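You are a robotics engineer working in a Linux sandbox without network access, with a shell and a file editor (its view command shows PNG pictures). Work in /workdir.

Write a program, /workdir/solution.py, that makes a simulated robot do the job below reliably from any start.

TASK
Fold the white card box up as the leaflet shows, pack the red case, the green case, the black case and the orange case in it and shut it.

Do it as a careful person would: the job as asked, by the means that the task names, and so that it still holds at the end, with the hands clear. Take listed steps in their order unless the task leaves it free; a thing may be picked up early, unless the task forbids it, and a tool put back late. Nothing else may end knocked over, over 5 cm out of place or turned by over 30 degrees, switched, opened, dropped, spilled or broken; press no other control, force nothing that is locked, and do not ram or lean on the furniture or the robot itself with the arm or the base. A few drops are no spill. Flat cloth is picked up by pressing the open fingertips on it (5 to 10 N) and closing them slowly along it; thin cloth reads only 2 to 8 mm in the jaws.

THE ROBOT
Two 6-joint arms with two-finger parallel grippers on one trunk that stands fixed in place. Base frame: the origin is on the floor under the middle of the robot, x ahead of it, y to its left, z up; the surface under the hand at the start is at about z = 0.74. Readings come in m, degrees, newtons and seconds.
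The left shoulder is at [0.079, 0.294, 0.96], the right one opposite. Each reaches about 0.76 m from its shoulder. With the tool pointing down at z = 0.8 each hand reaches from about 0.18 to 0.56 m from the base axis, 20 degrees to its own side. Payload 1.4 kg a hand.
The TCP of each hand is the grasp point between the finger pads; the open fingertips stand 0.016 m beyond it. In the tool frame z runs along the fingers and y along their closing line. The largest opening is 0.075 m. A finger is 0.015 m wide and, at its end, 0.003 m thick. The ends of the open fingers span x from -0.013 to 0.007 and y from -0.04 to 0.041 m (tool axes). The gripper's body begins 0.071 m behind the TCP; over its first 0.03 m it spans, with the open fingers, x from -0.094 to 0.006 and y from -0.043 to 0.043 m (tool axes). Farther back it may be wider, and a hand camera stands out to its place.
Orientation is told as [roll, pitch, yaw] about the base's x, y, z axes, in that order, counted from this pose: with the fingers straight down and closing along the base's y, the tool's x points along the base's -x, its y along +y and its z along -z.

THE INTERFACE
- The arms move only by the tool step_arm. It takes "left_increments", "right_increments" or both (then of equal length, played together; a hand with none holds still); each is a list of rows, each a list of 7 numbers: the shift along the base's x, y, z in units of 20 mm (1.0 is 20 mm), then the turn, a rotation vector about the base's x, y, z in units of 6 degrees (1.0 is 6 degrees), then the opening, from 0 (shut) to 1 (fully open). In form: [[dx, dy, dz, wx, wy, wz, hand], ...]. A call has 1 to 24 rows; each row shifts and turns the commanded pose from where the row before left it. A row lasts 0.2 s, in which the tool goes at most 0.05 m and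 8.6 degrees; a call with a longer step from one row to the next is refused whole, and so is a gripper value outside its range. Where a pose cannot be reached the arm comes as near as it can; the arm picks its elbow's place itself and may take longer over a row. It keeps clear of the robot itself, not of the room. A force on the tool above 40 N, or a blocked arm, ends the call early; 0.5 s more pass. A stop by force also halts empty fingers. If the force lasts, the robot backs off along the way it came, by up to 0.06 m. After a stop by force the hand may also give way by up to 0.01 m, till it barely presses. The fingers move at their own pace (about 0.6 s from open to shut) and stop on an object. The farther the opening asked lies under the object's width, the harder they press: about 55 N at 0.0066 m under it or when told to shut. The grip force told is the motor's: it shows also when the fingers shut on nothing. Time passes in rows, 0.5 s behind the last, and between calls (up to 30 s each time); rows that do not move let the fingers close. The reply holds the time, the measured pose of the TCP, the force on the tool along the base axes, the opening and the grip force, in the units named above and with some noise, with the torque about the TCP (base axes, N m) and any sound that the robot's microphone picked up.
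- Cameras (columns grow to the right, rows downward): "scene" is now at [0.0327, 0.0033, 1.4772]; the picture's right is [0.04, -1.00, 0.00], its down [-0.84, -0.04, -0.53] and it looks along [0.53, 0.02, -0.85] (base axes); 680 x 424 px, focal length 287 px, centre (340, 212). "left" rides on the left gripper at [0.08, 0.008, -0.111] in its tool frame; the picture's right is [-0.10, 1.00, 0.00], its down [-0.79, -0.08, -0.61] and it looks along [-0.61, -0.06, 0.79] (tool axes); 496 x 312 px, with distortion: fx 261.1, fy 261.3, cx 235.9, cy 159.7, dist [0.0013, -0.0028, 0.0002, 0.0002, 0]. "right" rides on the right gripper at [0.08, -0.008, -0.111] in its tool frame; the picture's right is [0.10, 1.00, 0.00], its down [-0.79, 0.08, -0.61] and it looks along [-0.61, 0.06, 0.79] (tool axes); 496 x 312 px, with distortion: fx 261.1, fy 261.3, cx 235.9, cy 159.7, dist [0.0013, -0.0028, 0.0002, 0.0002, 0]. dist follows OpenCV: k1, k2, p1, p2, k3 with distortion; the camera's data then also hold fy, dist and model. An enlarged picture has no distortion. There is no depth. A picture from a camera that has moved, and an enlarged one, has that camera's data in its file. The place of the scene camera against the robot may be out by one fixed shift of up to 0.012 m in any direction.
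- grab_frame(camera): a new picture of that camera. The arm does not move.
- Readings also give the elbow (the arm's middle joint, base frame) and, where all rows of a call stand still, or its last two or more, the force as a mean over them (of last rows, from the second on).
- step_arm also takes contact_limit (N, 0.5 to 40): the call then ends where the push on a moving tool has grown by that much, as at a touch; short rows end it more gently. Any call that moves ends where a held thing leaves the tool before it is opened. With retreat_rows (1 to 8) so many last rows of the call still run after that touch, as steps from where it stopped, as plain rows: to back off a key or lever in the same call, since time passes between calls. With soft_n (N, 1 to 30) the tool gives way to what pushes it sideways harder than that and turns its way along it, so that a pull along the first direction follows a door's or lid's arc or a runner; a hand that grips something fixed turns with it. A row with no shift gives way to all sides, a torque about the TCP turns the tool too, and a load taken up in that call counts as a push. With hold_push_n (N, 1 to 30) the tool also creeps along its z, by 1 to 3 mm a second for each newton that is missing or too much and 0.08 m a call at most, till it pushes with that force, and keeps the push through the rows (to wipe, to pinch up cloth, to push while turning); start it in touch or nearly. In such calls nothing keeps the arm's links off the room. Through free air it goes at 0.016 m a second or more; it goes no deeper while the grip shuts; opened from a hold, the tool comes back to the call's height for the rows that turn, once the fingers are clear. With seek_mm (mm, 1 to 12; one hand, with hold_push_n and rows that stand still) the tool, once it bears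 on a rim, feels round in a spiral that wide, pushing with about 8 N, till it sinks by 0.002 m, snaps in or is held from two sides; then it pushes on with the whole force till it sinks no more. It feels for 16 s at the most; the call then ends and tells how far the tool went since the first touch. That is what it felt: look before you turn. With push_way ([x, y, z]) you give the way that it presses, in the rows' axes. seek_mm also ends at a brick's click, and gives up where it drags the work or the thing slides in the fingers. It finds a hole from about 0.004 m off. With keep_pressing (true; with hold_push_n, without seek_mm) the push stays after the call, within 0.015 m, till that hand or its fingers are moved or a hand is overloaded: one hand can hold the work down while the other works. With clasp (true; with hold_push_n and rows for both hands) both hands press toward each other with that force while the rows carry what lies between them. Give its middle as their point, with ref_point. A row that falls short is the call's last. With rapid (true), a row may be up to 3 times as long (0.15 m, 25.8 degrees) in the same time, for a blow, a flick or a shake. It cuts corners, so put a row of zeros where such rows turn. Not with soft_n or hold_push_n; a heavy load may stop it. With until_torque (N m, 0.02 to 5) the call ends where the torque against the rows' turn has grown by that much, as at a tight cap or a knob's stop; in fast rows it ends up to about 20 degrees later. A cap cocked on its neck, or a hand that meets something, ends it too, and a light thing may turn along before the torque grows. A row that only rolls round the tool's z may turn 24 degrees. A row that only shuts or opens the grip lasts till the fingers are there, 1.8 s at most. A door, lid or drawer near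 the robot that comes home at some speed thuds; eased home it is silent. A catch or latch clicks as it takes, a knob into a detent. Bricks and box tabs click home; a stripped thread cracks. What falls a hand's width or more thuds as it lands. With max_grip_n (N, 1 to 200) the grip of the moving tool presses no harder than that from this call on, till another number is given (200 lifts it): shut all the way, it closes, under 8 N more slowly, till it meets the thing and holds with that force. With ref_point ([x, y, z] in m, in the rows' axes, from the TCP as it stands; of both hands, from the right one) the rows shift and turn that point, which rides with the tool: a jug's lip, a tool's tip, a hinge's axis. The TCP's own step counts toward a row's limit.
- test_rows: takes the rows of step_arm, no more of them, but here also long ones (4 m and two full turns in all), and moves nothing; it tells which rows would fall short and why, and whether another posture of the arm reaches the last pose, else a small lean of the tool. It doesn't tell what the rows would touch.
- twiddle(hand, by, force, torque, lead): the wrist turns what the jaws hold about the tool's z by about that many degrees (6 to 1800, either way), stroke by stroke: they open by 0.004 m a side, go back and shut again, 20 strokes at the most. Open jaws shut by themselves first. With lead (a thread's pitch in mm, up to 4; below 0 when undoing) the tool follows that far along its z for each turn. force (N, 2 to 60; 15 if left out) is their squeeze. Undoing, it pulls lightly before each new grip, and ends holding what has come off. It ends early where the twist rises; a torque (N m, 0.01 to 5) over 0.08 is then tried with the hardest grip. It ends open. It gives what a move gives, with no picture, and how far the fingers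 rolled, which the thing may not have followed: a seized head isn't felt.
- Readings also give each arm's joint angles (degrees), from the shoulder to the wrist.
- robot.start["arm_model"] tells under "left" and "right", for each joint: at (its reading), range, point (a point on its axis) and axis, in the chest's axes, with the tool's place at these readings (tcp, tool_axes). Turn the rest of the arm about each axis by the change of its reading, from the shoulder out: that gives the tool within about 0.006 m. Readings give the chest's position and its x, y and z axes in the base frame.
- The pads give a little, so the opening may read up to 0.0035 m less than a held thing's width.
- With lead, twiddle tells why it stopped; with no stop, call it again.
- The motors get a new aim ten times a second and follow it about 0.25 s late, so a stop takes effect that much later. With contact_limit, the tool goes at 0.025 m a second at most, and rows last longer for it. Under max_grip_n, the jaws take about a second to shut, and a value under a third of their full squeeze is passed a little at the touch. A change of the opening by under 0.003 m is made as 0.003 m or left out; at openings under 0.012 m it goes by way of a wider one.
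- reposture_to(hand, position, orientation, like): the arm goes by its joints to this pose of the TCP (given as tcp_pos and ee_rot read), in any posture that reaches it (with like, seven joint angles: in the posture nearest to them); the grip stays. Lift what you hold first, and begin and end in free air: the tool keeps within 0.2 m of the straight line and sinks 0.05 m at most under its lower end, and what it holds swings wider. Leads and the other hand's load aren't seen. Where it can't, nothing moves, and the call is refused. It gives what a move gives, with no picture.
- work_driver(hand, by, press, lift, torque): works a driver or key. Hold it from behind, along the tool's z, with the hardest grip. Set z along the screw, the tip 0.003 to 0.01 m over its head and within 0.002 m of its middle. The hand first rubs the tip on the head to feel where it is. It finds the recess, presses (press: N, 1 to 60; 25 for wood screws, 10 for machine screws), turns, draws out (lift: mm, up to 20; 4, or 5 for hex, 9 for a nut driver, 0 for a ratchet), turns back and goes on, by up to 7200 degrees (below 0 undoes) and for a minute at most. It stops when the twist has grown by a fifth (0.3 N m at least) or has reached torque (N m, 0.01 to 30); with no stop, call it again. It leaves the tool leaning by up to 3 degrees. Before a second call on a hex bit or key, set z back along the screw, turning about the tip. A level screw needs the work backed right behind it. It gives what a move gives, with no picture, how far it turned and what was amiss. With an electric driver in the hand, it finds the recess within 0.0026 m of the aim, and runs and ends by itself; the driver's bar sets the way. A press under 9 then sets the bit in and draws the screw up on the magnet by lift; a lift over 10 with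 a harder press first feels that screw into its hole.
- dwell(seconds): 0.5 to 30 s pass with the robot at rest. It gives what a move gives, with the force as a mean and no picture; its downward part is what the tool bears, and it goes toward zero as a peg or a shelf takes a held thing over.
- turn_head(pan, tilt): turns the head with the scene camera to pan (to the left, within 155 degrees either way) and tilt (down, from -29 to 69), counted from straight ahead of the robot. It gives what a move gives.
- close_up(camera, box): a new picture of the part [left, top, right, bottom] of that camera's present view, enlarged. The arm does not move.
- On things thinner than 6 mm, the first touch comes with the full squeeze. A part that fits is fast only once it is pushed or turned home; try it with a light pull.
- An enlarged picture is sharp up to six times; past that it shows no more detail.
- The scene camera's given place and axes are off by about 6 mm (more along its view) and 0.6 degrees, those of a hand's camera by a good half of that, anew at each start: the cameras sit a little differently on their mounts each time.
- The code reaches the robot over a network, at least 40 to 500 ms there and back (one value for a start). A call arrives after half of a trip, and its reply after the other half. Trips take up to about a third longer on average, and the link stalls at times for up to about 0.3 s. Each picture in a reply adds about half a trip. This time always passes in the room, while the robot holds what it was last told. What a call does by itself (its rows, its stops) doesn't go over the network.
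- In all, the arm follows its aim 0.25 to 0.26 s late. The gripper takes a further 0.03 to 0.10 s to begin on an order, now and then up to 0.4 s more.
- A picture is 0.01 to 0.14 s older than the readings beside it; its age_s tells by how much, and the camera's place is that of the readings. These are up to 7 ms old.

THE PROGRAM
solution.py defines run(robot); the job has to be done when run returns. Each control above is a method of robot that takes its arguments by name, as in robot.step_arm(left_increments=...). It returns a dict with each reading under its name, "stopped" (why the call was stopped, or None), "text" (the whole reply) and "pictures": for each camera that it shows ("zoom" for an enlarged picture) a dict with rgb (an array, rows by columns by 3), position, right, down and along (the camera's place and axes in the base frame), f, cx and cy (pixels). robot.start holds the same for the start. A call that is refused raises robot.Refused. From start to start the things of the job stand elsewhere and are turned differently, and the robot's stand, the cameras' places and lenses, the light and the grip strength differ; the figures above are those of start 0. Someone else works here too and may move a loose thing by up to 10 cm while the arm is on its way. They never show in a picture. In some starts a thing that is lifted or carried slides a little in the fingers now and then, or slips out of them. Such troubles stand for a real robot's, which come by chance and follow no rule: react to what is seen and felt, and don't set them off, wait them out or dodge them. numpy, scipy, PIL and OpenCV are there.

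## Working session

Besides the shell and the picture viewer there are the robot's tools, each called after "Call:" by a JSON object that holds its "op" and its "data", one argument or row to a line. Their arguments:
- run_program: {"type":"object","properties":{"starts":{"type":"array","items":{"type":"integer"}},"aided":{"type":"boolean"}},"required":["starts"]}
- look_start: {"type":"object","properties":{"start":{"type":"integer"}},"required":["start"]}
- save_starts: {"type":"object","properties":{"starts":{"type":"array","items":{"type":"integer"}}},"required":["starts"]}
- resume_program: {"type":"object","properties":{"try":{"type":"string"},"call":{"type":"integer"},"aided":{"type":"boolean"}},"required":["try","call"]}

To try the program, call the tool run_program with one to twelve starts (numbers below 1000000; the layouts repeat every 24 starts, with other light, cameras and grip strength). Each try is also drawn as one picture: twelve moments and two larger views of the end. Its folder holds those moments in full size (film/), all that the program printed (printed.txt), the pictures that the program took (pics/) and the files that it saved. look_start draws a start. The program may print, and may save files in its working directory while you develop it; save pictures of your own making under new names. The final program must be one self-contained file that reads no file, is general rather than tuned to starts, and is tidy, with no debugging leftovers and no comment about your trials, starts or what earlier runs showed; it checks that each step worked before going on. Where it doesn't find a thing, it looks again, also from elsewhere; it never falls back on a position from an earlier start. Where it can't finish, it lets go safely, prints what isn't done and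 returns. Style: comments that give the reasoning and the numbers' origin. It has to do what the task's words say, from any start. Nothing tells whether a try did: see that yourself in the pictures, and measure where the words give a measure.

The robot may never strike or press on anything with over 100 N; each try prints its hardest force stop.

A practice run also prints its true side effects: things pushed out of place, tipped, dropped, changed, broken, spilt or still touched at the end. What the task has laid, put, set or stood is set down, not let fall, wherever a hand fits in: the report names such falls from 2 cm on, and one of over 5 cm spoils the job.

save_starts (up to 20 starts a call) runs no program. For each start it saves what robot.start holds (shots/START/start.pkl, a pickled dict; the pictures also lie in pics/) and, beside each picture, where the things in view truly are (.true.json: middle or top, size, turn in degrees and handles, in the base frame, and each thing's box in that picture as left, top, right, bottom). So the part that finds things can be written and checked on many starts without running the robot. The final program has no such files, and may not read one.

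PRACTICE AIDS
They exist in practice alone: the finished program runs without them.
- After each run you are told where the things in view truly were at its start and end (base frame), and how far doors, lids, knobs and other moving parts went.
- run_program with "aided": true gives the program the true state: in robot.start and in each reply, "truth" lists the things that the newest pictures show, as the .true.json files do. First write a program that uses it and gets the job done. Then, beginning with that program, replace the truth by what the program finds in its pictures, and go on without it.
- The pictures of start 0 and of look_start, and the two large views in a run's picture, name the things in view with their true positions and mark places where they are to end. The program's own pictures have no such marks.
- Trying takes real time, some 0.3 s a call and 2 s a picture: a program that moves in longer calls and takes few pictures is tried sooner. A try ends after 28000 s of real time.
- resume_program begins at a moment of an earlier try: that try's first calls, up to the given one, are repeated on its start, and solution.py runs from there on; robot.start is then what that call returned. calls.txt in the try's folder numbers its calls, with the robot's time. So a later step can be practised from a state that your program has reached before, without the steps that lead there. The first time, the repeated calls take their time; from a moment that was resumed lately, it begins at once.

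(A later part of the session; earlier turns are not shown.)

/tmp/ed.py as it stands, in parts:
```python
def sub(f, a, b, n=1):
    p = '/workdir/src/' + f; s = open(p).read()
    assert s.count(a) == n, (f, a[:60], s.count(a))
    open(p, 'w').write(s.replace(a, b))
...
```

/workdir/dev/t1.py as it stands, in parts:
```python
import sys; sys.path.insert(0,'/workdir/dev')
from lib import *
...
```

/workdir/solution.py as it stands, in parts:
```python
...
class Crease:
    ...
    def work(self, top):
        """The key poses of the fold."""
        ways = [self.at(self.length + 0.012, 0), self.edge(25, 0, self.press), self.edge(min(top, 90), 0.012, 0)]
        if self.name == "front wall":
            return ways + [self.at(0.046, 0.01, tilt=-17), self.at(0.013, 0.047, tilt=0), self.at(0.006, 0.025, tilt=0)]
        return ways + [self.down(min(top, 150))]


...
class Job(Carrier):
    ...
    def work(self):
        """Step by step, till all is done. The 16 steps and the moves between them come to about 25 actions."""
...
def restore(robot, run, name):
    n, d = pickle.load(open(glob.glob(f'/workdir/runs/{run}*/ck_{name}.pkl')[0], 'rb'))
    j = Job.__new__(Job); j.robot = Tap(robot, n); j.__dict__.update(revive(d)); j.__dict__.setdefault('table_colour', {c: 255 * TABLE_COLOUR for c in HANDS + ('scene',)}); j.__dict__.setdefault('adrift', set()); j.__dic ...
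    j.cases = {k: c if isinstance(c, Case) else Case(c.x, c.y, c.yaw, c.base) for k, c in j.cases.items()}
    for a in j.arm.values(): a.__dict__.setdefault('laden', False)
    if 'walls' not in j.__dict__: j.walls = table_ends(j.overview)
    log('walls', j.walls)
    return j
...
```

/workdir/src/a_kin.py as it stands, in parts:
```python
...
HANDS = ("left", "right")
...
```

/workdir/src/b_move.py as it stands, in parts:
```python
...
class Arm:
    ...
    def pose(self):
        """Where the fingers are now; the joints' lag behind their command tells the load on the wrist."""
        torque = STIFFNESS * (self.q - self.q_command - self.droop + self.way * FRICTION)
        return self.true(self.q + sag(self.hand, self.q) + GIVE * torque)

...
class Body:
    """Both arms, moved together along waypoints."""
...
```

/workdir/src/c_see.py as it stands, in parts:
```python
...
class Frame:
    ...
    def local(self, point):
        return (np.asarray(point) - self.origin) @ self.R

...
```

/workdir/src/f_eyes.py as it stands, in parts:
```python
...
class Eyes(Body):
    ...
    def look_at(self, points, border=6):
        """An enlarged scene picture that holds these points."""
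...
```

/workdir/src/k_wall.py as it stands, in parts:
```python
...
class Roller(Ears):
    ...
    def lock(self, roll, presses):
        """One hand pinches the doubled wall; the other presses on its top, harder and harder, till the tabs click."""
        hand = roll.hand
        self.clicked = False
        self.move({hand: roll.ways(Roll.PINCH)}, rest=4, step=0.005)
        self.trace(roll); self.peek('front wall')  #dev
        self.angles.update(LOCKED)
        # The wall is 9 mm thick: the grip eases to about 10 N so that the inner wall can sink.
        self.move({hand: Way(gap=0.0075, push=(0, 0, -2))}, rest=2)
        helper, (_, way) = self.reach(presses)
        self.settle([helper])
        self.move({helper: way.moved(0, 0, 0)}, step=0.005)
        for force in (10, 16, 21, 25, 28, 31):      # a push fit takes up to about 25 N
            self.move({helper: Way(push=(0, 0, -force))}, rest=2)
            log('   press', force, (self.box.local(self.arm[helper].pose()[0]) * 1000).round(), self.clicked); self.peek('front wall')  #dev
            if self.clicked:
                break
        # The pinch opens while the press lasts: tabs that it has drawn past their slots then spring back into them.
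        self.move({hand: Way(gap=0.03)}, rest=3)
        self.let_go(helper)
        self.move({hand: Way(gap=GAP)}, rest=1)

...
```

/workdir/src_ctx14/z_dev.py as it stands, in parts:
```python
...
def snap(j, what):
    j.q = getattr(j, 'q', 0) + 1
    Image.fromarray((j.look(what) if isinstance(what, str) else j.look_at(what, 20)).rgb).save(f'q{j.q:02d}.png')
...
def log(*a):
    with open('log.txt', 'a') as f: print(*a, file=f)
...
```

```bash
cd /workdir && awk '/^P17 /,/^P22 /' runs/123_start49/log.txt | grep -v "fit \|share" | cut -c1-200; echo ------; awk '/^P18 /,/^P23 /' runs/123_start51/log.txt | cut -c1-200
```

```text
P17 call 636 t 925 cpu 55: ['red'] 0
   seen red [-0.8 -0.2]
   seen red [-0.1  1.9]
   seen red [-0.8  0.4]
   came [-2. -0. -2.] [ 0.3  -0.02  0.6  -0.44  0.15  0.31] droop [-0.36 -0.64 -0.01  0.73  0.06 -0.54]
   in hand 0.9 height 4.9 pitch 0 miss [-0.  0. -1.]
STOP stopped in row 6 (left hand): the held thing left the tool; the commanded pose is now the measured one
   near [(16, 0, 313), (17, 0, 316), (16, 18, 317)] [array([33., 34., 35.]), array([-428.,  142.,  191.])]
!! Trying again: a move was cut short: stopped in row 6 (left hand): the held thing left the tool; the commanded pose is now the measured one
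   realigned left [ 2. -2. -3.] [-0.21 -0.58  0.12  0.48 -0.04 -0.33]
   realigned right [ 1. -0. -1.] [ 0.05 -0.24  0.08  0.11 -0.14 -0.17]
 s19 (0.4270, 0.0226, 88.2) [1.  0.6 0.2] [0. 0.] fw=90 wt=90 iw=90 flap=49/52 ls=90 lfe=90 lbe=90 lw=93 rs=90 rfe=90 rbe=89 rw=93
P18 call 664 t 963 cpu 56: ['green'] 0
   seen green [0.9 0.4]
   seen green [-0.5  1.8]
   seen green [-0.4  0.4]
   came [-2. -4. -4.] [ 0.34  0.79 -0.71  0.12 -0.33  0.27] droop [-0.11 -0.28  0.04  0.29 -0.17 -0.33]
   in hand -0.9 height 4.6 pitch 0 miss [ 2. -0.  0.]
   down miss [-1. -2.  1.] [ 0.05 -0.03 -0.23  0.09 -0.33  0.19] [-0.44  1.    1.   -1.   -1.   -0.44] [ 1.4 -0.8  6.9]
 s20 (0.4270, 0.0226, 88.2) [1.  0.6 0.2] [0. 0.] fw=90 wt=90 iw=90 flap=49/52 ls=90 lfe=90 lbe=90 lw=93 rs=90 rfe=90 rbe=89 rw=93
P19 call 688 t 999 cpu 57: ['black'] 0
   seen black [-1.  -0.6]
   seen black [ 0.5 -0. ]
   seen black [-0.8 -0.6]
   came [ 1. -0. -1.] [ 0.08  0.37 -0.33  0.02  0.39  0.36] droop [ 0.08 -0.17  0.15 -0.   -0.03 -0.09]
   in hand -0.0 height 4.4 pitch 0 miss [ 1. -0. -1.]
   down miss [-0. -1.  1.] [ 0.16 -0.36  0.54 -0.24  0.4  -0.26] [ 1.  1.  1. -1.  1. -1.] [ 0.5 -0.2  4.5]
 s21 (0.4270, 0.0225, 88.2) [1.  0.5 0.2] [0. 0.] fw=90 wt=90 iw=90 flap=49/52 ls=90 lfe=90 lbe=90 lw=93 rs=90 rfe=90 rbe=89 rw=93
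P20 call 709 t 1028 cpu 59: ['orange'] 0
   seen orange [-1.1 -2.6]
   seen orange [0.7 0. ]
   seen orange [-1.3  0.1]
   << 719 step_arm heard: thud
STOP stopped in row 11 (right hand): the held thing left the tool; the commanded pose is now the measured one
   near [(11, 15, 504), (11, 11, 504), (11, 14, 506)] [array([373., 167., 189.]), array([-272.,   35.,  130.])]
!! Trying again: a move was cut short: stopped in row 11 (right hand): the held thing left the tool; the commanded pose is now the measured one
   realigned left [ 0.  0. -0.] [-0.13 -0.2   0.    0.18 -0.2  -0.3 ]
   realigned right [ 0. -1. -1.] [ 0.06 -0.11  0.1   0.16  0.16  0.1 ]
 s22 (0.4270, 0.0225, 88.2) [1.  0.5 0.2] [0. 0.] fw=90 wt=90 iw=90 flap=49/52 ls=90 lfe=90 lbe=90 lw=93 rs=90 rfe=90 rbe=89 rw=93
P21 call 729 t 1053 cpu 60: ['orange'] 1
   seen orange [-2.5  0.8]
   seen orange [-0.4 -0.2]
   seen orange [ 0.  -0.7]
   came [-1. -2. -1.] [-0.02  2.75 -5.18  2.94  0.11  0.15] droop [ 0.08 -0.04  0.1   0.04  0.21  0.03]
   in hand 0.0 height 5.0 pitch 0 miss [-4. -2. -4.]
   down miss [-2. -3.  1.] [-0.04 -0.06  0.03  0.68  0.11  0.33] [ 1.  1.  1. -1.  1.  1.] [-0.8 -1.   3.9]
 s23 (0.4270, 0.0226, 88.2) [1.  0.6 0.2] [0. 0.] fw=90 wt=90 iw=90 flap=49/52 ls=90 lfe=90 lbe=90 lw=93 rs=90 rfe=90 rbe=89 rw=93
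P22 call 753 t 1097 cpu 62: ['lid'] 0
------
P18 call 631 t 964 cpu 53: ['red'] 0
    share 0.94
    fit red  (0.3756, 0.3906, 0.1) 0.15
   seen red [0.6 0.6]
    share 0.95
    fit red  (0.3762, 0.3900, 0.3) 0.15
   seen red [ 0.6 -0.6]
    share 0.97
    fit red  (0.3759, 0.3910, 0.8) 0.14
   seen red [-0.3  1. ]
   came [-2.  3.  1.] [-0.25 -0.86  1.22 -0.5  -0.24 -0.18] droop [-0.34  0.46 -0.46  0.13 -0.03 -0.4 ]
   in hand -0.9 height 6.6 pitch 0 miss [-0. -1. -0.]
   down miss [-2.  1.  1.] [-0.02 -0.49  0.65 -0.17 -0.22  0.04] [ 1.  1.  1. -1.  1.  1.] [0.  0.3 5.3]
 s20 (0.3865, 0.0244, 88.7) [ 0.5  1.4 -0.3] [0.   0.01] fw=90 wt=90 iw=90 flap=43/48 ls=90 lfe=90 lbe=90 lw=94 rs=90 rfe=90 rbe=89 rw=93
    share 0.98
    fit red  (0.3568, 0.0583, -0.3) 0.07
P19 call 654 t 999 cpu 55: ['green'] 0
    share 0.85
    fit green  (0.5110, 0.3574, 44.5) 0.09
   seen green [ 1.  -2.6]
    share 0.87
    fit green  (0.5105, 0.3584, 45.1) 0.08
   seen green [-0.5  0.9]
    share 0.82
    fit green  (0.5111, 0.3589, 45.6) 0.09
   seen green [0.5 0.5]
   came [-0.  1. -2.] [-0.19  0.17  0.24 -0.18 -0.24 -0.34] droop [-0.28  0.05 -0.21 -0.02  0.1  -0.4 ]
   in hand -1.9 height 5.2 pitch 0 miss [ 1. -1.  2.]
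   down miss [-3.  2.  3.] [ 0.02 -0.9   1.07  0.03 -0.09 -0.12] [ 1.  1.  1. -1.  1.  1.] [-2.1  0.   3.5]
 s21 (0.3865, 0.0244, 88.6) [ 0.5  1.4 -0.4] [0.   0.01] fw=90 wt=90 iw=90 flap=43/48 ls=90 lfe=90 lbe=90 lw=94 rs=90 rfe=90 rbe=89 rw=93
P20 call 678 t 1033 cpu 56: ['black'] 0
    share 0.95
    fit black  (0.3729, -0.2660, 65.8) 0.11
   seen black [-0.7 -0.6]
    share 0.96
    fit black  (0.3730, -0.2650, 65.1) 0.12
   seen black [0.2 0.9]
    share 0.97
    fit black  (0.3731, -0.2656, 65.6) 0.13
   seen black [ 0.1 -0.6]
   came [-0.  3. -2.] [ 0.32  0.83 -0.97  0.18  0.07  0.56] droop [-0.02 -0.41  0.14  0.34  0.01 -0.13]
   in hand -1.9 height 4.7 pitch 0 miss [2. 0. 1.]
   down miss [-1. -0.  3.] [ 0.13 -0.33 -0.07  0.45  0.05  0.07] [ 0.02  1.    1.   -1.    1.    0.02] [-1.4 -0.2  2.4]
 s22 (0.3865, 0.0244, 88.7) [ 0.5  1.4 -0.3] [0.   0.01] fw=90 wt=90 iw=90 flap=43/48 ls=90 lfe=90 lbe=91 lw=94 rs=90 rfe=90 rbe=89 rw=93
    share 0.92
    fit black  (0.3573, 0.0047, -1.1) 0.06
P21 call 702 t 1067 cpu 58: ['orange'] 0
    share 1.0
    fit orange  (0.3082, -0.2342, 0.1) 0.05
   seen orange [-1.8 -9.2]
    share 1.0
    fit orange  (0.3080, -0.2373, 0.6) 0.04
   seen orange [-0.2 -3.1]
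    share 1.0
    fit orange  (0.3082, -0.2394, 0.6) 0.04
   seen orange [ 0.2 -2.1]
   came [-1.  5. -2.] [-0.46  0.43 -0.39  1.05 -0.08 -0.62] droop [-0.16 -0.05 -0.23  0.01  0.04 -0.3 ]
   in hand 5.5 height 9.1 pitch -30 miss [1. 0. 2.]
   down miss [-3.  2. -4.] [-0.4   0.41  0.29  0.27 -0.98 -0.6 ] [-1.    1.    1.   -1.   -0.26 -1.  ] [-0.9 -0.8  3.4]
 s23 (0.3865, 0.0244, 88.7) [ 0.5  1.4 -0.3] [0.   0.01] fw=90 wt=90 iw=90 flap=43/48 ls=90 lfe=90 lbe=90 lw=94 rs=90 rfe=90 rbe=89 rw=93
    share 0.57
    fit green  (0.4213, 0.0495, 38.2) 0.53
    fit green  (0.4216, 0.0493, 37.6) 0.53
    fit green standing (0.4151, 0.0491, 91.2) 0.15
    share 0.93
    fit black  (0.3572, 0.0048, -0.5) 0.05
    share 0.57
    fit orange  (0.4133, 0.0190, -2.2) 0.05
P22 call 729 t 1108 cpu 60: ['orange'] 1
    share 0.58
    fit orange  (0.4104, -0.0032, 0.3) 0.47
   seen orange [0. 0.]
    share 0.43
    fit orange  (0.4110, -0.0099, -1.4) 0.63
   seen orange [0. 0.]
    share 0.29
    fit orange  (0.4104, -0.0126, 81.6) 0.78
   seen orange [0. 0.]
   came [-1.  1. -1.] [-0.02 -0.25  0.6  -0.31  0.08 -0.2 ] droop [-0.4  -0.08 -0.08 -0.02 -0.09 -0.61]
   in hand 5.0 height 3.1 pitch -15 miss [-0.  1.  0.]
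   down miss [-2.  3. -0.] [-0.07 -0.6   1.23 -0.52  0.14  0.12] [-1.    1.    1.   -1.    0.45 -1.  ] [ 0.6 -0.6  5.8]
 s24 (0.3865, 0.0243, 88.7) [ 0.5  1.3 -0.3] [0.   0.01] fw=90 wt=90 iw=90 flap=42/48 ls=90 lfe=90 lbe=90 lw=94 rs=90 rfe=90 rbe=89 rw=93
    share 1.0
    fit green standing (0.4151, 0.0497, 90.9) 0.15
    share 0.94
    fit black  (0.3571, 0.0047, -0.0) 0.06
P23 call 753 t 1140 cpu 61: ['lid'] 0
```

```bash
cd /workdir && awk '/^P11 /,/^P15 /' runs/123_start50/log.txt | grep -v "fit \|share" | cut -c1-220; echo ------; awk '/^P20 /,/^P23 /' runs/123_start50/log.txt | cut -c1-200 | grep -v "share"; echo; awk '/^P26 /,/^P28 /' runs/123_start50/log.txt | cut -c1-200 | grep -v "^        fw"
```

```text
P11 call 357 t 658 cpu 33: ['front wall'] 0
  plan 0.0239 right {'flip': -1, 'lean': -12}
  check 0.28
     fw r [15. 40.] miss [-2.  0.  1.] sh 0.0 0.0 push [-1.5 -6. ] gap 42.5
        peek 6 fw=78 wt=80 iw=6 ls=76 lfe=110 lbe=90 rs=74 rfe=115 rbe=90
     fw r [12. 38.] miss [-4.  0. -1.] sh 0.0 0.0 push [-1.5 -6. ] gap 42.5
        peek 7 fw=78 wt=82 iw=8 ls=86 lfe=88 lbe=90 rs=86 rfe=88 rbe=90
     fw r [-0. 39.] miss [-1.  0. -3.] sh 0.0 0.0 push [-2. -6.] gap 33.3
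        peek 8 fw=85 wt=84 iw=10 ls=87 lfe=97 lbe=90 rs=87 rfe=97 rbe=90
     fw r [-0. 34.] miss [-2. -1. 32.] sh 0.0 0.0 push [ 0. -4.] gap 33.3
        peek 9 fw=91 wt=91 iw=28 ls=92 lfe=98 lbe=90 rs=92 rfe=98 rbe=90
     fw r [14. 21.] miss [  2.   2. -20.] sh 0.0 0.0 push [-2. -5.] gap 40.8
        peek 10 fw=85 wt=82 iw=50 bw=-2 ls=89 lfe=89 lbe=90 rs=90 rfe=89 rbe=69
STOP stopped in row 3 (right hand): the held thing left the tool; the commanded pose is now the measured one
   near [(9, 16, 384), (9, 17, 387), (8, 5, 387)] [array([374., 151., 189.]), array([-47.,   1.,  27.])]
     fw r [ 3. 16.] miss [  2.   1. -27.] sh 0.0 0.0 push [-2. -6.] gap 32.0
        peek 11 fw=86 wt=78 iw=68 bw=-1 ls=89 lfe=89 lbe=90 rs=89 rfe=89 rbe=71
STOP stopped in row 7 (right hand): the held thing left the tool; the commanded pose is now the measured one
   near [(9, 16, 352), (9, 17, 357), (0, 16, 359)] [array([374., 147., 189.]), array([-54.,   3.,   8.])]
     fw r [9. 4.] miss [7. 3. 1.] sh 0.0 0.0 push [ 0. -4.] gap 33.7
        peek 12 fw=88 wt=83 iw=65 ls=88 lfe=89 lbe=90 rs=88 rfe=89 rbe=71
     fw r [-5.  5.] miss [-1.  4.  2.] sh 0.0 0.0 push [ 0. -2.] gap 8.5
        peek 13 fw=90 wt=71 iw=110 bw=-1 ls=88 lfe=90 lbe=90 rs=88 rfe=90 rbe=71
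   press 10 [-72.  47.  49.] False
        peek 14 fw=90 wt=70 iw=110 bw=-1 ls=88 lfe=90 lbe=90 rs=88 rfe=90 rbe=71
   press 16 [-73.  48.  50.] False
        peek 15 fw=90 wt=70 iw=110 bw=-1 ls=88 lfe=90 lbe=90 rs=88 rfe=90 rbe=71
   press 21 [-73.  51.  49.] False
        peek 16 fw=90 wt=70 iw=110 bw=-1 ls=88 lfe=90 lbe=90 rs=88 rfe=90 rbe=71
   press 25 [-73.  53.  47.] False
        peek 17 fw=90 wt=71 iw=110 bw=-1 ls=88 lfe=90 lbe=90 rs=88 rfe=90 rbe=71
   press 28 [-73.  54.  45.] False
        peek 18 fw=90 wt=71 iw=110 bw=-1 ls=88 lfe=90 lbe=90 rs=88 rfe=90 rbe=71
STOP stopped in row 3 (left hand): the arm was blocked; the commanded pose is now the measured one
   near [(3, 2, 14), (8, 2, 16), (2, 2, 17)] [array([-82.,  53.,  62.]), array([-56.,   3.,   7.])]
!! Trying again: a move was cut short: stopped in row 3 (left hand): the arm was blocked; the commanded pose is now the measured one
   realigned left [-3. -2. -1.] [-0.36 -0.87  0.48 -0.32  0.23  0.08]
   realigned right [-0. -2. -2.] [ 0.12 -0.05 -0.33  0.41  0.2   0.22]
 s13 (0.4227, 0.0255, 89.9) [ 2.7  0.5 -0.1] [0. 0.] fw=90 wt=93 iw=92 ls=87 lfe=95 lbe=92 rs=90 rfe=90 rbe=80
P12 call 445 t 851 cpu 41: ['tabs'] 0
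  plan 0.0239 right {'flip': -1, 'lean': -12}
  check 0.0
     fw r [-8.  6.] miss [-4.  4.  3.] sh 0.0 0.0 push [ 0. -2.] gap 8.5
        peek 19 fw=90 wt=70 iw=110 bw=-1 lid=-1 ls=88 lfe=90 lbe=90 rs=88 rbe=72
   press 10 [-71.  49.  48.] False
        peek 20 fw=90 wt=70 iw=110 bw=-1 lid=-1 ls=88 lfe=90 lbe=90 rs=88 rbe=72
   press 16 [-72.  52.  49.] False
        peek 21 fw=90 wt=71 iw=110 bw=-1 lid=-1 ls=88 lfe=90 lbe=90 rs=88 rbe=72
   press 21 [-72.  54.  48.] False
        peek 22 fw=90 wt=71 iw=110 bw=-1 lid=-1 ls=88 lfe=90 lbe=90 rs=88 rbe=72
   press 25 [-72.  56.  44.] False
        peek 23 fw=90 wt=71 iw=109 bw=-1 lid=-1 ls=88 lfe=90 lbe=90 rs=88 rbe=72
   press 28 [-72.  57.  44.] False
        peek 24 fw=90 wt=71 iw=109 bw=-1 ls=88 lfe=90 lbe=90 rs=88 rbe=72
STOP stopped in row 3 (left hand): the arm was blocked; the commanded pose is now the measured one
   near [(8, 2, 11), (3, 2, 13), (8, 3, 14)] [array([-83.,  55.,  67.]), array([-53.,   3.,   7.])]
!! Trying again: a move was cut short: stopped in row 3 (left hand): the arm was blocked; the commanded pose is now the measured one
   realigned left [-1. -3.  0.] [-0.75 -1.26  0.99 -0.71  0.36  0.  ]
   realigned right [-1. -2.  1.] [ 0.08 -0.09  0.06 -0.06  0.22 -0.03]
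 s14 (0.4222, 0.0279, 89.3) [ 1.2 -0.1  0.3] [0. 0.] fw=90 wt=92 iw=95 ls=90 lfe=90 lbe=91 rs=90 rfe=90 rbe=72
P13 call 490 t 928 cpu 46: ['tabs'] 1
  plan 0.0239 right {'flip': -1, 'lean': -12}
  check 0.0
     fw r [-8.  6.] miss [-4.  3.  3.] sh 0.0 0.0 push [ 0. -2.] gap 8.2
        peek 25 fw=90 wt=70 iw=110 ls=88 lfe=90 lbe=89 rs=88 rbe=72
   press 10 [-71.  52.  49.] False
        peek 26 fw=90 wt=71 iw=109 ls=88 lfe=90 lbe=89 rs=88 rbe=72
   press 16 [-72.  53.  49.] False
        peek 27 fw=90 wt=72 iw=108 ls=88 lfe=90 lbe=89 rs=88 rbe=72
   press 21 [-71.  56.  47.] False
        peek 28 fw=90 wt=74 iw=107 ls=88 lfe=90 lbe=89 rs=88 rbe=72
   press 25 [-71.  58.  44.] False
        peek 29 fw=90 wt=76 iw=104 ls=88 lfe=90 lbe=89 rs=88 rbe=72
   << 515 step_arm heard: click, click
   press 28 [-72.  59.  43.] True
        peek 30 fw=90 wt=81 iw=99 ls=89 lfe=90 lbe=89 rs=89 rbe=72
 s15 (0.4222, 0.0305, 89.2) [ 1.2 -0.5  0.2] [0. 0.] fw=89 wt=90 iw=96 ls=90 lfe=90 lbe=91 rs=90 rfe=90 rbe=72
P14 call 524 t 993 cpu 51: ['right back ear'] 1
  plan 0.0397 left {'flip': 1, 'pitch': 0}
  check 0.0
 s16 (0.4222, 0.0304, 89.2) [ 1.2 -0.6  0.2] [0. 0.] fw=90 wt=90 iw=90 ls=90 lfe=90 lbe=91 rs=90 rfe=90 rbe=96
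P15 call 542 t 1037 cpu 53: ['right wing'] 0
------
P20 call 745 t 1406 cpu 64: ['green'] 0
  draw left [0.77 0.07 0.75] [ 0.75 -0.25 -0.62] [0.45 0.87 0.2 ] [36.14 -5.86 11.22] [-0.28  0.31  1.8 ]
[ 3.9 -1.2  8.5]
 s22 (0.4233, 0.0280, 87.8) [ 1.3 -1.  -0.2] [0. 0.] fw=90 wt=90 iw=90 flap=45/49 ls=90 lfe=90 lbe=91 lw=95 rs=90 rfe=90 rbe=96 rw=94
    fit green  (0.6843, 0.0911, -2.6) 0.08
P21 call 758 t 1442 cpu 66: ['green'] 1
  draw left [0.72 0.07 0.75] [ 0.67 -0.22 -0.71] [-0.06  0.93 -0.35] [ 34.27 -16.94  12.12] [ 0.51 -1.41  3.12]
[-2.23  1.46 -0.17]
 s23 (0.4233, 0.0280, 87.8) [ 1.3 -1.  -0.2] [0. 0.] fw=90 wt=90 iw=90 flap=46/49 ls=90 lfe=90 lbe=91 lw=95 rs=90 rfe=90 rbe=96 rw=94
    fit green  (0.6294, 0.1050, 5.3) 0.07
P22 call 771 t 1475 cpu 68: ['green'] 2
    fit green  (0.6283, 0.1054, 5.2) 0.1
   seen green [-1.1  0.4]
    fit green  (0.6268, 0.1040, 5.3) 0.12
   seen green [-1.5 -1.4]
    fit green  (0.6259, 0.1032, 4.6) 0.13
   seen green [-1.  -0.8]
   came [-1.  3. -3.] [-0.17  0.38 -0.03  0.29  0.03 -0.25] droop [-0.1   0.21 -0.45  0.24 -0.08  0.17]
   in hand 0.0 height 2.8 pitch -30 miss [0. 0. 0.]
   down miss [-3.  1. -0.] [ 0.04 -0.13  0.3   0.34 -0.14 -0.34] [ 1.  1.  1. -1. -1. -1.] [-0.4  1.   5.1]
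 s24 (0.4233, 0.0280, 87.8) [ 1.3 -1.  -0.2] [0. 0.] fw=90 wt=90 iw=90 flap=46/49 ls=90 lfe=90 lbe=91 lw=95 rs=90 rfe=90 rbe=96 rw=93
P23 call 792 t 1517 cpu 70: ['black'] 0

P26 call 849 t 1622 cpu 74: ['lid'] 0
  plan 0.029 left {'flip': 1, 'lean': 12}
  check 0.0
     bw l [167.  11.] miss [ 1.  1. -1.] sh 0.0 0.0 push [0. 0.] gap 2.7
        peek 31 fw=91 wt=90 iw=89 flap=46 ls=89 lfe=91 lw=94 rs=89 rfe=91
     bw l [ 70. 154.] miss [ 2. -2.  2.] sh 0.0 0.0 push [-1.2  0.6] gap 2.7
        peek 32 fw=91 wt=91 iw=88 lid=12 flap=46 ls=89 lfe=91 lw=94 rs=89 rfe=91
     bw l [ 20. 102.] miss [-0. -1.  4.] sh 0.0 0.0 push [-2.2  0. ] gap 0.0
        peek 33 fw=91 wt=94 iw=86 bw=60 lid=26 flap=54 lfe=90 lw=94 rfe=90 rw=92
     bw l [17. 43.] miss [-2.  6. -1.] sh 0.0 0.0 push [-1.3 -3. ] gap 75.1
        peek 34 fw=91 wt=94 iw=86 bw=91 lid=44 flap=54 lfe=90 lbe=93 rfe=90 rbe=95
     bw l [ 3. 32.] miss [1. 7. 0.] sh 0.0 0.0 push [-1. -3.] gap 66.3
        peek 35 fw=89 wt=93 iw=86 bw=91 lid=48 flap=54 lbe=93 lw=94 rfe=90 rbe=95
         fw r [-2. 92.] miss [ 0. -1.  2.] sh 0.0 0.0 push [-0.8 -0.8] gap 0.0
         fw r [-3. 91.] miss [-0. -0.  0.] sh 0.0 0.0 push [-0.9 -1.1] gap 0.0
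         fw r [-4. 87.] miss [-0. -0. -1.] sh 0.0 0.0 push [-1.9 -1.7] gap 0.0
         fw r [-7. 83.] miss [-2. -0. -2.] sh 0.0 0.0 push [-2.9 -1.9] gap 0.0
         fw r [-13.  78.] miss [-4. -0. -3.] sh 0.0 0.0 push [-4.4 -2.3] gap 0.0
         fw r [-23.  77.] miss [-7. -0.  0.] sh 0.0 0.0 push [-5.6 -1.6] gap 0.0
     bw l [-4. 34.] miss [-6.  7.  2.] sh 0.0 0.0 push [-5.8 -3. ] gap 66.3
        peek 36 fw=89 wt=93 iw=86 bw=85 lid=60 flap=120 lbe=90 lw=94 rfe=90 rbe=95
     fw r [-20.  52.] miss [-8. -2. -2.] sh 0.0 0.0 push [-5.6 -2.6] gap 0.0
     bw l [-9. 28.] miss [-9.  8.  5.] sh 0.0 0.0 push [-5.1 -7. ] gap 66.6
        peek 37 fw=89 wt=93 iw=86 bw=90 lid=66 flap=127 lfe=90 lbe=90 rfe=90 rbe=95
     bw l [-2. 21.] miss [-3.  6. -1.] sh 0.0 0.0 push [-1. -6.] gap 66.6
        peek 38 fw=89 wt=93 iw=86 bw=86 lid=79 flap=70 lbe=90 lw=94 rfe=90 rbe=90
     bw l [-3. 12.] miss [-5.  6.  1.] sh 0.0 0.0 push [-1. -8.] gap 66.6
        peek 39 fw=89 wt=93 iw=86 bw=87 lid=87 flap=41 lbe=89 lw=93 rfe=90 rbe=89
 s28 (0.4257, 0.0166, 84.4) [ 1.7 -0.4  0.4] [0. 0.] fw=90 wt=90 iw=90 bw=49 lid=49 flap=59 ls=90 lfe=90 lbe=90 lw=95 rs=90 rfe=90 rbe=90 rw=93
P27 call 896 t 1717 cpu 81: ['lid'] 1
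  plan 0.032 left {'flip': 1, 'lean': 0}
  check 0.0
     bw l [ 12. 101.] miss [-8.  2.  3.] sh 0.0 0.0 push [-2.2  0. ] gap 0.0
        peek 40 fw=90 wt=95 iw=85 bw=54 lid=48 flap=59 lfe=90 lw=93 rfe=90 rw=92
     bw l [19. 48.] miss [0. 3. 4.] sh 0.0 0.0 push [-1.3 -3. ] gap 75.1
        peek 41 fw=90 wt=95 iw=85 bw=78 lid=61 flap=59 lfe=90 lbe=89 rfe=90 rbe=105
     bw l [ 2. 32.] miss [ 1.  2. -0.] sh 0.0 0.0 push [-1. -3.] gap 66.3
        peek 42 fw=89 wt=94 iw=85 bw=83 lid=65 flap=59 lbe=89 lw=93 rbe=99 rw=89
         fw r [-4. 89.] miss [-2. -2. -1.] sh 0.0 0.0 push [-0.8 -0.7] gap 0.0
         fw r [-7. 86.] miss [-3. -1. -1.] sh 0.0 0.0 push [-1.6 -1.1] gap 0.0
         fw r [-12.  82.] miss [-5. -1. -1.] sh 0.0 0.0 push [-3.1 -1.5] gap 0.0
         fw r [-21.  77.] miss [-7. -1. -1.] sh 0.0 0.0 push [-5.  -2.2] gap 0.0
     bw l [ 2. 32.] miss [ 0.  2. -0.] sh 0.0 0.0 push [-5.6 -3. ] gap 66.3
        peek 43 fw=89 wt=94 iw=85 bw=82 lid=66 flap=103 lfe=90 lbe=89 rfe=90 rbe=91
     fw r [-17.  49.] miss [-5. -2. -5.] sh 0.0 0.0 push [-5.  -3.2] gap 0.0
     bw l [-2. 25.] miss [-3.  3.  1.] sh 0.0 0.0 push [-5.6 -7. ] gap 66.3
        peek 44 fw=89 wt=94 iw=85 bw=87 lid=75 flap=112 lfe=90 lbe=89 rfe=90 rbe=91
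     bw l [ 2. 16.] miss [ 1.  3. -6.] sh 0.0 0.0 push [-1. -6.] gap 66.3
        peek 45 fw=89 wt=94 iw=85 bw=86 lid=87 flap=90 lfe=90 lbe=89 rfe=90 rbe=89
     bw l [4. 6.] miss [ 2.  6. -6.] sh 0.0 0.0 push [-1. -8.] gap 66.3
        peek 46 fw=89 wt=94 iw=85 bw=88 lid=96 flap=84 lfe=90 lbe=90 rfe=90 rbe=89
 s29 (0.4252, 0.0154, 84.2) [ 1.4 -0.5  0. ] [0. 0.] fw=90 wt=90 iw=90 bw=88 lid=94 flap=84 ls=90 lfe=90 lbe=90 lw=95 rs=90 rfe=90 rbe=90 rw=93
P28 call 931 t 1791 cpu 85: [] 
```

```bash
cd /workdir && for r in 113 123; do for d in runs/${r}_*; do echo -n "$(basename $d): "; grep -E "^   press|click" $d/log.txt | awk '{ if ($1=="press") printf "%s ", $2; else printf "CLICK "; }'; grep -E "^   press" $d/log.txt | tail -1 | cut -c12-40; done; done
cat > src/x1.py <<'EOF'
def run(robot):
    global PEEK, STOP
    PEEK = ('front wall',)
    STOP = lambda j, steps: j.p > 13
    j = restore(robot, '123_start50', 12)
    try: j.work()
    except Stop: pass
EOF
sed -i 's/for force in (10, 16, 21, 25, 28, 31):      #/for force in (10, 16, 21, 25, 28):      #/' src/k_wall.py; ./mk.sh x1; grep -n "for force in" solution.py
```

```text
113_start0: 10 16 21 25 28 31 CLICK  [-71.  74.  45.] False
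113_start1: 10 16 21 25 28 31 CLICK  [-73.  70.  45.] False
113_start10: 10 16 21 25 CLICK 28  [-71.  67.  46.] True
113_start13: 10 16 21 25 28 31 CLICK  [-68.  65.  43.] False
113_start15: 10 16 21 25 28 31 CLICK  [-71.  55.  47.] False
113_start2: 10 16 21 25 28 31 CLICK 10  [-72.  45.  49.] True
113_start3: 10 16 21 CLICK 25  [-69.  52.  44.] True
113_start6: 10 16 CLICK 21  [-69.  62.  49.] True
113_start7: 10 16 CLICK 21  [-71.  50.  49.] True
113_start9: 10 16 CLICK 21  [-71.  64.  50.] True
123_start48: 10 16 21 25 28 31 CLICK  [-70.  78.  46.] False
123_start49: 10 16 21 25 28 31 CLICK  [-71.  73.  46.] False
123_start50: 10 16 21 25 28 10 16 21 25 28 10 16 21 25 CLICK 28  [-72.  59.  43.] True
123_start51: 10 16 21 CLICK 25  [-69.  53.  44.] True
123_start52: 10 CLICK 16  [-70.  52.  48.] True
123_start53: 10 CLICK 16  [-72.  62.  50.] True
123_start54: 10 16 21 CLICK 25  [-71.  66.  46.] True
123_start55: 10 CLICK 16  [-70.  50.  49.] True
123_start56: 10 16 21 CLICK 25  [-70.  69.  46.] True
123_start57: 10 16 21 CLICK 25  [-69.  66.  46.] True
123_start58: 10 16 21 CLICK 25  [-70.  65.  46.] True
123_start59: 10 16 21 25 28 31 CLICK  [-69.  71.  46.] False
1719:        for force in (10, 16, 21, 25, 28):      # a push fit takes up to about 25 N
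```

Call:
{"op": "resume_program", "data": {
  "try": "123_start50",
  "call": 445,
  "aided": true
}}

```text
start 50: the program ran to its end; ended at 920 s after 38 calls; force stops 0; side effects: none; picture: runs/124_start50/film.png
truly, at the start (base frame, m): white card box middle [0.483, -0.074, 0.741], turned 39.0 degrees; red case middle [0.587, 0.096, 0.749], turned -85.0 degrees; white card box inside top [0.482, -0.073, 0.743], turned 39.0 degrees; green case middle [0.735, 0.075, 0.749], turned 168.0 degrees; black case middle [0.44, -0.269, 0.749], turned 146.0 degrees; orange case middle [0.333, -0.302, 0.749], turned -1.0 degrees; slim brass core middle [0.39, -0.38, 0.751], turned -90.0 degrees; white card box left front ear middle [0.453, -0.208, 0.741], turned to -0.0 degrees (shut 90.0, open 0.0); white card box left side middle [0.399, -0.142, 0.741], turned to 0.0 degrees (shut 90.0, open 0.0); stout brass core middle [0.39, -0.44, 0.751], turned -90.0 degrees; white card box left back ear middle [0.347, -0.077, 0.741], turned to 0.0 degrees (shut 90.0, open 0.0); yellow mould half middle [0.48, -0.41, 0.748], turned -90.0 degrees; white card box front wall middle [0.535, -0.139, 0.741], turned to -0.0 degrees (shut 90.0, open 0.0); white card box wall top middle [0.551, -0.158, 0.741], turned to -0.0 degrees (shut 90.0, open 0.0); white card box inner wall middle [0.566, -0.177, 0.741], turned to 0.0 degrees (shut 90.0, open 0.0); white card box left lid wing middle [0.304, -0.008, 0.741], turned to 0.0 degrees (shut 90.0, open 0.0)
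truly, at the end (base frame, m): white card box middle [0.42, 0.029, 0.742], turned -1.0 degrees; red case middle [0.499, 0.388, 0.749], turned -91.0 degrees; white card box inside top [0.421, 0.03, 0.743], turned -1.0 degrees; green case middle [0.735, 0.075, 0.749], turned 168.0 degrees; black case middle [0.44, -0.269, 0.749], turned 146.0 degrees; orange case middle [0.333, -0.302, 0.749], turned -1.0 degrees; slim brass core middle [0.39, -0.38, 0.751], turned -90.0 degrees; stout brass core middle [0.39, -0.44, 0.751], turned -90.0 degrees; pressure plate middle [0.375, -0.55, 0.744], turned -90.0 degrees; white card box lid flap middle [0.424, 0.263, 0.742], turned to 0.1 degrees (shut 90.0, open 0.0); yellow mould half middle [0.48, -0.41, 0.748], turned -90.0 degrees; white card box left lid wing middle [0.325, 0.194, 0.742], turned to 0.1 degrees (shut 90.0, open 0.0); white card box lid middle [0.423, 0.19, 0.742], turned to 0.1 degrees (shut 90.0, open 0.0); mould clamp middle [0.51, -0.55, 0.776], turned -90.0 degrees; brass sprue bush middle [0.57, -0.41, 0.762], turned -90.0 degrees; thumb nut middle [0.39, -0.665, 0.747], turned -90.0 degrees
truly, parts that move: white card box left front ear turns from 90 (shut) to 0 (open) degrees: -0 at the start, -0 to 155.9 on the way, 89.5 at the end; white card box left side turns from 90 (shut) to 0 (open) degrees: 0 at the start, 0 to 127.9 on the way, 88.8 at the end; white card box left back ear turns from 90 (shut) to 0 (open) degrees: 0 at the start, 0 to 172 on the way, 89.4 at the end; white card box front wall turns from 90 (shut) to 0 (open) degrees: -0 at the start, -0 to 90.7 on the way, 89.3 at the end; white card box wall top turns from 90 (shut) to 0 (open) degrees: -0 at the start, -0 to 90.9 on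 the way, 82.5 at the end; white card box inner wall turns from 90 (shut) to 0 (open) degrees: 0 at the start, 0 to 110.1 on the way, 96.5 at the end; white card box left lid wing turns from 90 (shut) to 0 (open) degrees: 0 at the start, 0 to 0.1 on the way, 0.1 at the end; white card box lid flap turns from 90 (shut) to 0 (open) degrees: 0 at the start, 0 to 0.1 on the way, 0.1 at the end
```

```bash
cd /workdir && grep -v "fit \|share" runs/124_start50/log.txt | cut -c1-200; for s in 113_start0 123_start48 123_start59 123_start52 123_start54; do echo $s; grep -A1 -E "^   press|click" runs/$s/log.txt | grep -v "^--" | cut -c1-75; done
```

```text
walls {'left': np.float64(0.5350000000000013), 'right': np.float64(0.735)}
 s14 (0.4215, 0.0254, 89.6) [ 1.5  0.4 -0.4] [0. 0.] fw=90 wt=90 iw=90 ls=90 lfe=90 lbe=92 rs=90 rfe=90 rbe=72
P13 call 447 t 0 cpu 2: ['tabs'] 0
  plan 0.0239 right {'flip': -1, 'lean': -12}
  check 0.0
     fw r [-7.  5.] miss [-3.  4.  2.] sh 0.0 0.0 push [ 0. -2.] gap 8.5
        peek 19 fw=90 wt=70 iw=110 bw=-1 ls=88 lfe=90 lbe=90 rs=88 rfe=90 rbe=72
   press 10 [-71.  51.  49.] False
        peek 20 fw=90 wt=70 iw=110 bw=-1 ls=88 lfe=90 lbe=90 rs=88 rfe=90 rbe=72
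   press 16 [-72.  53.  49.] False
        peek 21 fw=90 wt=70 iw=110 bw=-1 ls=88 lfe=90 lbe=90 rs=88 rfe=90 rbe=72
   press 21 [-72.  55.  48.] False
        peek 22 fw=90 wt=70 iw=110 bw=-1 ls=88 lfe=90 lbe=90 rs=88 rfe=90 rbe=72
   press 25 [-72.  57.  44.] False
        peek 23 fw=90 wt=71 iw=110 bw=-1 ls=88 lfe=90 lbe=90 rs=88 rfe=90 rbe=72
   press 28 [-73.  58.  45.] False
        peek 24 fw=90 wt=71 iw=109 bw=-1 ls=88 lfe=90 lbe=90 rs=88 rfe=90 rbe=72
   << 476 step_arm heard: click, click
 s15 (0.4217, 0.0282, 89.0) [ 1.7 -0.8 -0. ] [0. 0.] fw=90 wt=92 iw=95 ls=90 lfe=90 lbe=91 rs=90 rfe=90 rbe=72
P14 call 483 t 919 cpu 6: ['right back ear'] 1
113_start0
   press 10 [-70.  64.  50.] False
        peek 11 fw=90 wt=72 iw=108 ls=88 lfe=90 lbe=87 rs=88 rfe=90 rbe=88
   press 16 [-70.  66.  50.] False
        peek 12 fw=90 wt=76 iw=104 ls=88 lfe=90 lbe=87 rs=88 rfe=90 rbe=88
   press 21 [-70.  69.  49.] False
        peek 13 fw=90 wt=77 iw=103 ls=88 lfe=90 lbe=87 rs=88 rfe=90 rbe=88
   press 25 [-71.  71.  49.] False
        peek 14 fw=90 wt=78 iw=103 ls=88 lfe=90 lbe=87 rs=88 rfe=90 rbe=88
   press 28 [-71.  72.  46.] False
        peek 15 fw=90 wt=78 iw=103 ls=88 lfe=90 lbe=87 rs=88 rfe=90 rbe=88
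   press 31 [-71.  74.  45.] False
        peek 16 fw=90 wt=78 iw=103 ls=88 lfe=90 lbe=87 rs=88 rfe=90 rbe=88
   << 437 step_arm heard: click, click
 s15 (0.3770, 0.0283, 91.7) [ 2.   0.3 -0.3] [0. 0.] fw=89 wt=93 iw=94 ls=8
123_start48
   press 10 [-69.  67.  51.] False
        peek 11 fw=90 wt=72 iw=108 bw=-1 ls=88 lfe=90 lbe=89 rs=88 rfe=90 r
   press 16 [-69.  69.  50.] False
        peek 12 fw=90 wt=77 iw=103 ls=88 lfe=90 lbe=89 rs=88 rfe=90 rbe=90
   press 21 [-69.  73.  49.] False
        peek 13 fw=90 wt=78 iw=103 ls=88 lfe=90 lbe=89 rs=88 rfe=90 rbe=90
   press 25 [-70.  74.  50.] False
        peek 14 fw=90 wt=78 iw=103 ls=88 lfe=90 lbe=89 rs=88 rfe=90 rbe=90
   press 28 [-70.  75.  48.] False
        peek 15 fw=90 wt=78 iw=103 ls=88 lfe=90 lbe=89 rs=88 rfe=90 rbe=90
   press 31 [-70.  78.  46.] False
        peek 16 fw=90 wt=78 iw=103 ls=88 lfe=90 lbe=89 rs=88 rfe=90 rbe=90
   << 442 step_arm heard: click, click
 s15 (0.3778, 0.0298, 91.1) [ 1.8 -0.2  0.1] [0. 0.] fw=89 wt=92 iw=94 ls=8
123_start59
   press 10 [-69.  64.  50.] False
        peek 11 fw=90 wt=71 iw=110 bw=-1 ls=88 lfe=90 lbe=92 rs=88 rfe=90 r
   press 16 [-70.  66.  50.] False
        peek 12 fw=90 wt=71 iw=110 bw=-1 ls=88 lfe=90 lbe=92 rs=88 rfe=90 r
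   press 21 [-69.  69.  50.] False
        peek 13 fw=90 wt=71 iw=109 bw=-1 ls=88 lfe=90 lbe=92 rs=88 rfe=90 r
   press 25 [-69.  70.  47.] False
        peek 14 fw=90 wt=72 iw=109 bw=-1 ls=88 lfe=90 lbe=92 rs=88 rfe=90 r
   press 28 [-69.  71.  46.] False
        peek 15 fw=90 wt=72 iw=108 bw=-1 ls=88 lfe=90 lbe=92 rs=88 rfe=90 r
   press 31 [-69.  71.  46.] False
        peek 16 fw=90 wt=74 iw=107 ls=88 lfe=90 lbe=92 rs=88 rfe=90 rbe=92
   << 437 step_arm heard: click, click
 s14 (0.3778, 0.0233, 89.3) [0.8 0.3 0.3] [0. 0.] fw=89 wt=93 iw=93 ls=90 l
123_start52
   press 10 [-69.  49.  49.] False
        peek 11 fw=90 wt=73 iw=107 ls=88 lfe=90 lbe=90 rs=88 rfe=90 rbe=92
   << 480 step_arm heard: click, click
   press 16 [-70.  52.  48.] True
        peek 12 fw=90 wt=80 iw=100 ls=89 lfe=90 lbe=90 rs=89 rfe=90 rbe=92
123_start54
   press 10 [-72.  61.  50.] False
        peek 11 fw=90 wt=72 iw=108 ls=88 lfe=90 lbe=89 rs=88 rfe=90 rbe=91
   press 16 [-72.  63.  50.] False
        peek 12 fw=90 wt=74 iw=107 ls=88 lfe=90 lbe=89 rs=88 rfe=90 rbe=91
   press 21 [-71.  64.  49.] False
        peek 13 fw=90 wt=80 iw=101 ls=89 lfe=90 lbe=89 rs=89 rfe=90 rbe=91
   << 457 step_arm heard: click, click
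   press 25 [-71.  66.  46.] True
        peek 14 fw=90 wt=80 iw=100 ls=89 lfe=90 lbe=89 rs=89 rfe=90 rbe=91
```

```bash
cd /workdir && python3 - <<'EOF'
import sys; sys.path.insert(0,'/workdir/dev')
from ed import *
sub('k_wall.py','''        for force in (10, 16, 21, 25, 28):      # a push fit takes up to about 25 N
''','''        # A push fit takes up to about 25 N, and near 30 N the lagging arm may count as blocked.
        # Either can be why a press fails, so the next ones end lower, then higher.
        for force in np.linspace(10, (28, 24, 31)[self.tries["tabs"] % 3], 5):
''')
EOF
cat > src/x1.py <<'EOF'
def cases(j, tag):
    j.q = getattr(j, 'q', 0) + 1
    Image.fromarray(j.look_at(j.box(np.array([[.07, .09, 0], [-.07, -.09, .05]])), 4).rgb).save(f'q{j.q:02d}.png')
    log(tag, j.q, [(o['name'][:3], (j.box.local(o['centre']) * 1000).round(), o.get('tilt')) for o in j.robot.truth if o['name'].endswith('case')],
        [((j.box.local(a.pose()[0]) * 1000).round(), round(a.gap * 1000)) for a in j.arm.values()])
_move = Body.move
def move(self, *a, **k):
    _move(self, *a, **k)
    if any(np.linalg.norm(a.pose()[0] - self.box.origin) < 0.12 for a in self.arm.values()): cases(self, 'mv')
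    if any(a.laden for a in self.arm.values()): snap(self, [h for h in HANDS if self.arm[h].laden][0])
Body.move = move
def run(robot):
    global PEEK, STOP
    STOP = lambda j, steps: j.p > 22
    j = restore(robot, '123_start51', 21)
    try: j.work()
    except Stop: pass
EOF
./mk.sh x1
```

```text
(no output)
```

Call:
{"op": "resume_program", "data": {
  "try": "123_start51",
  "call": 702,
  "aided": true
}}

```text
start 51: the program ran to its end; ended at 1116 s after 39 calls; force stops 0; side effects: none; picture: runs/125_start51/film.png
truly, at the start (base frame, m): white card box middle [0.461, -0.013, 0.741], turned -110.0 degrees; red case middle [0.374, 0.185, 0.749], turned 82.0 degrees; white card box inside top [0.463, -0.014, 0.743], turned -110.0 degrees; green case middle [0.584, 0.141, 0.749], turned 146.0 degrees; black case middle [0.373, -0.266, 0.749], turned -115.0 degrees; orange case middle [0.32, -0.186, 0.749], turned 106.0 degrees; white card box inner wall middle [0.336, 0.032, 0.741], turned to 0.0 degrees (shut 90.0, open 0.0); white card box wall top middle [0.359, 0.024, 0.741], turned to -0.0 degrees (shut 90.0, open 0.0); white card box left front ear middle [0.417, 0.117, 0.741], turned to -0.0 degrees (shut 90.0, open 0.0); white card box front wall middle [0.383, 0.015, 0.741], turned to -0.0 degrees (shut 90.0, open 0.0); white card box left side middle [0.498, 0.089, 0.741], turned to 0.0 degrees (shut 90.0, open 0.0); white card box right front ear middle [0.344, -0.086, 0.741], turned to -0.0 degrees (shut 90.0, open 0.0); white card box right side middle [0.424, -0.115, 0.741], turned to 0.0 degrees (shut 90.0, open 0.0); white card box left back ear middle [0.575, 0.06, 0.741], turned to 0.0 degrees (shut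 90.0, open 0.0); white card box back wall middle [0.539, -0.041, 0.741], turned to -0.0 degrees (shut 90.0, open 0.0); white card box right back ear middle [0.502, -0.143, 0.741], turned to 0.0 degrees (shut 90.0, open 0.0)
truly, at the end (base frame, m): white card box middle [0.386, 0.023, 0.741], turned -1.0 degrees; red case middle [0.355, 0.057, 0.752], turned 89.0 degrees; white card box inside top [0.386, 0.025, 0.743], turned -1.0 degrees; green case middle [0.415, 0.054, 0.752], turned 89.0 degrees; black case middle [0.356, 0.004, 0.752], turned -91.0 degrees; orange case middle [0.411, 0.013, 0.752], turned 89.0 degrees; slim brass core middle [0.34, -0.38, 0.751], turned -90.0 degrees; stout brass core middle [0.34, -0.44, 0.751], turned -90.0 degrees; yellow mould half middle [0.43, -0.41, 0.748], turned -90.0 degrees; pressure plate middle [0.325, -0.55, 0.744], turned -90.0 degrees; white card box lid flap middle [0.39, 0.252, 0.755], turned to 48.2 degrees (shut 90.0, open 0.0); white card box left lid wing middle [0.308, 0.189, 0.757], turned to 92.5 degrees (shut 90.0, open 0.0); brass sprue bush middle [0.52, -0.41, 0.762], turned -90.0 degrees; mould clamp middle [0.46, -0.55, 0.776], turned -90.0 degrees; bush block middle [0.52, -0.41, 0.75], turned -90.0 degrees; white card box lid middle [0.389, 0.185, 0.742], turned to 0.2 degrees (shut 90.0, open 0.0)
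truly, parts that move: white card box inner wall turns from 90 (shut) to 0 (open) degrees: 0 at the start, 0 to 109.7 on the way, 97.1 at the end; white card box wall top turns from 90 (shut) to 0 (open) degrees: -0 at the start, -0 to 96.5 on the way, 81.9 at the end; white card box left front ear turns from 90 (shut) to 0 (open) degrees: -0 at the start, -0 to 144.9 on the way, 89.5 at the end; white card box front wall turns from 90 (shut) to 0 (open) degrees: -0 at the start, -0 to 90 on the way, 89.4 at the end; white card box left side turns from 90 (shut) to 0 (open) degrees: 0 at the start, 0 to 130 on the way, 88.6 at the end; white card box right front ear turns from 90 (shut) to 0 (open) degrees: -0 at the start, -0.2 to 139.2 on the way, 89.5 at the end; white card box right side turns from 90 (shut) to 0 (open) degrees: 0 at the start, 0 to 134.2 on the way, 88.6 at the end; white card box left back ear turns from 90 (shut) to 0 (open) degrees: 0 at the start, 0 to 172 on the way, 89.7 at the end
```

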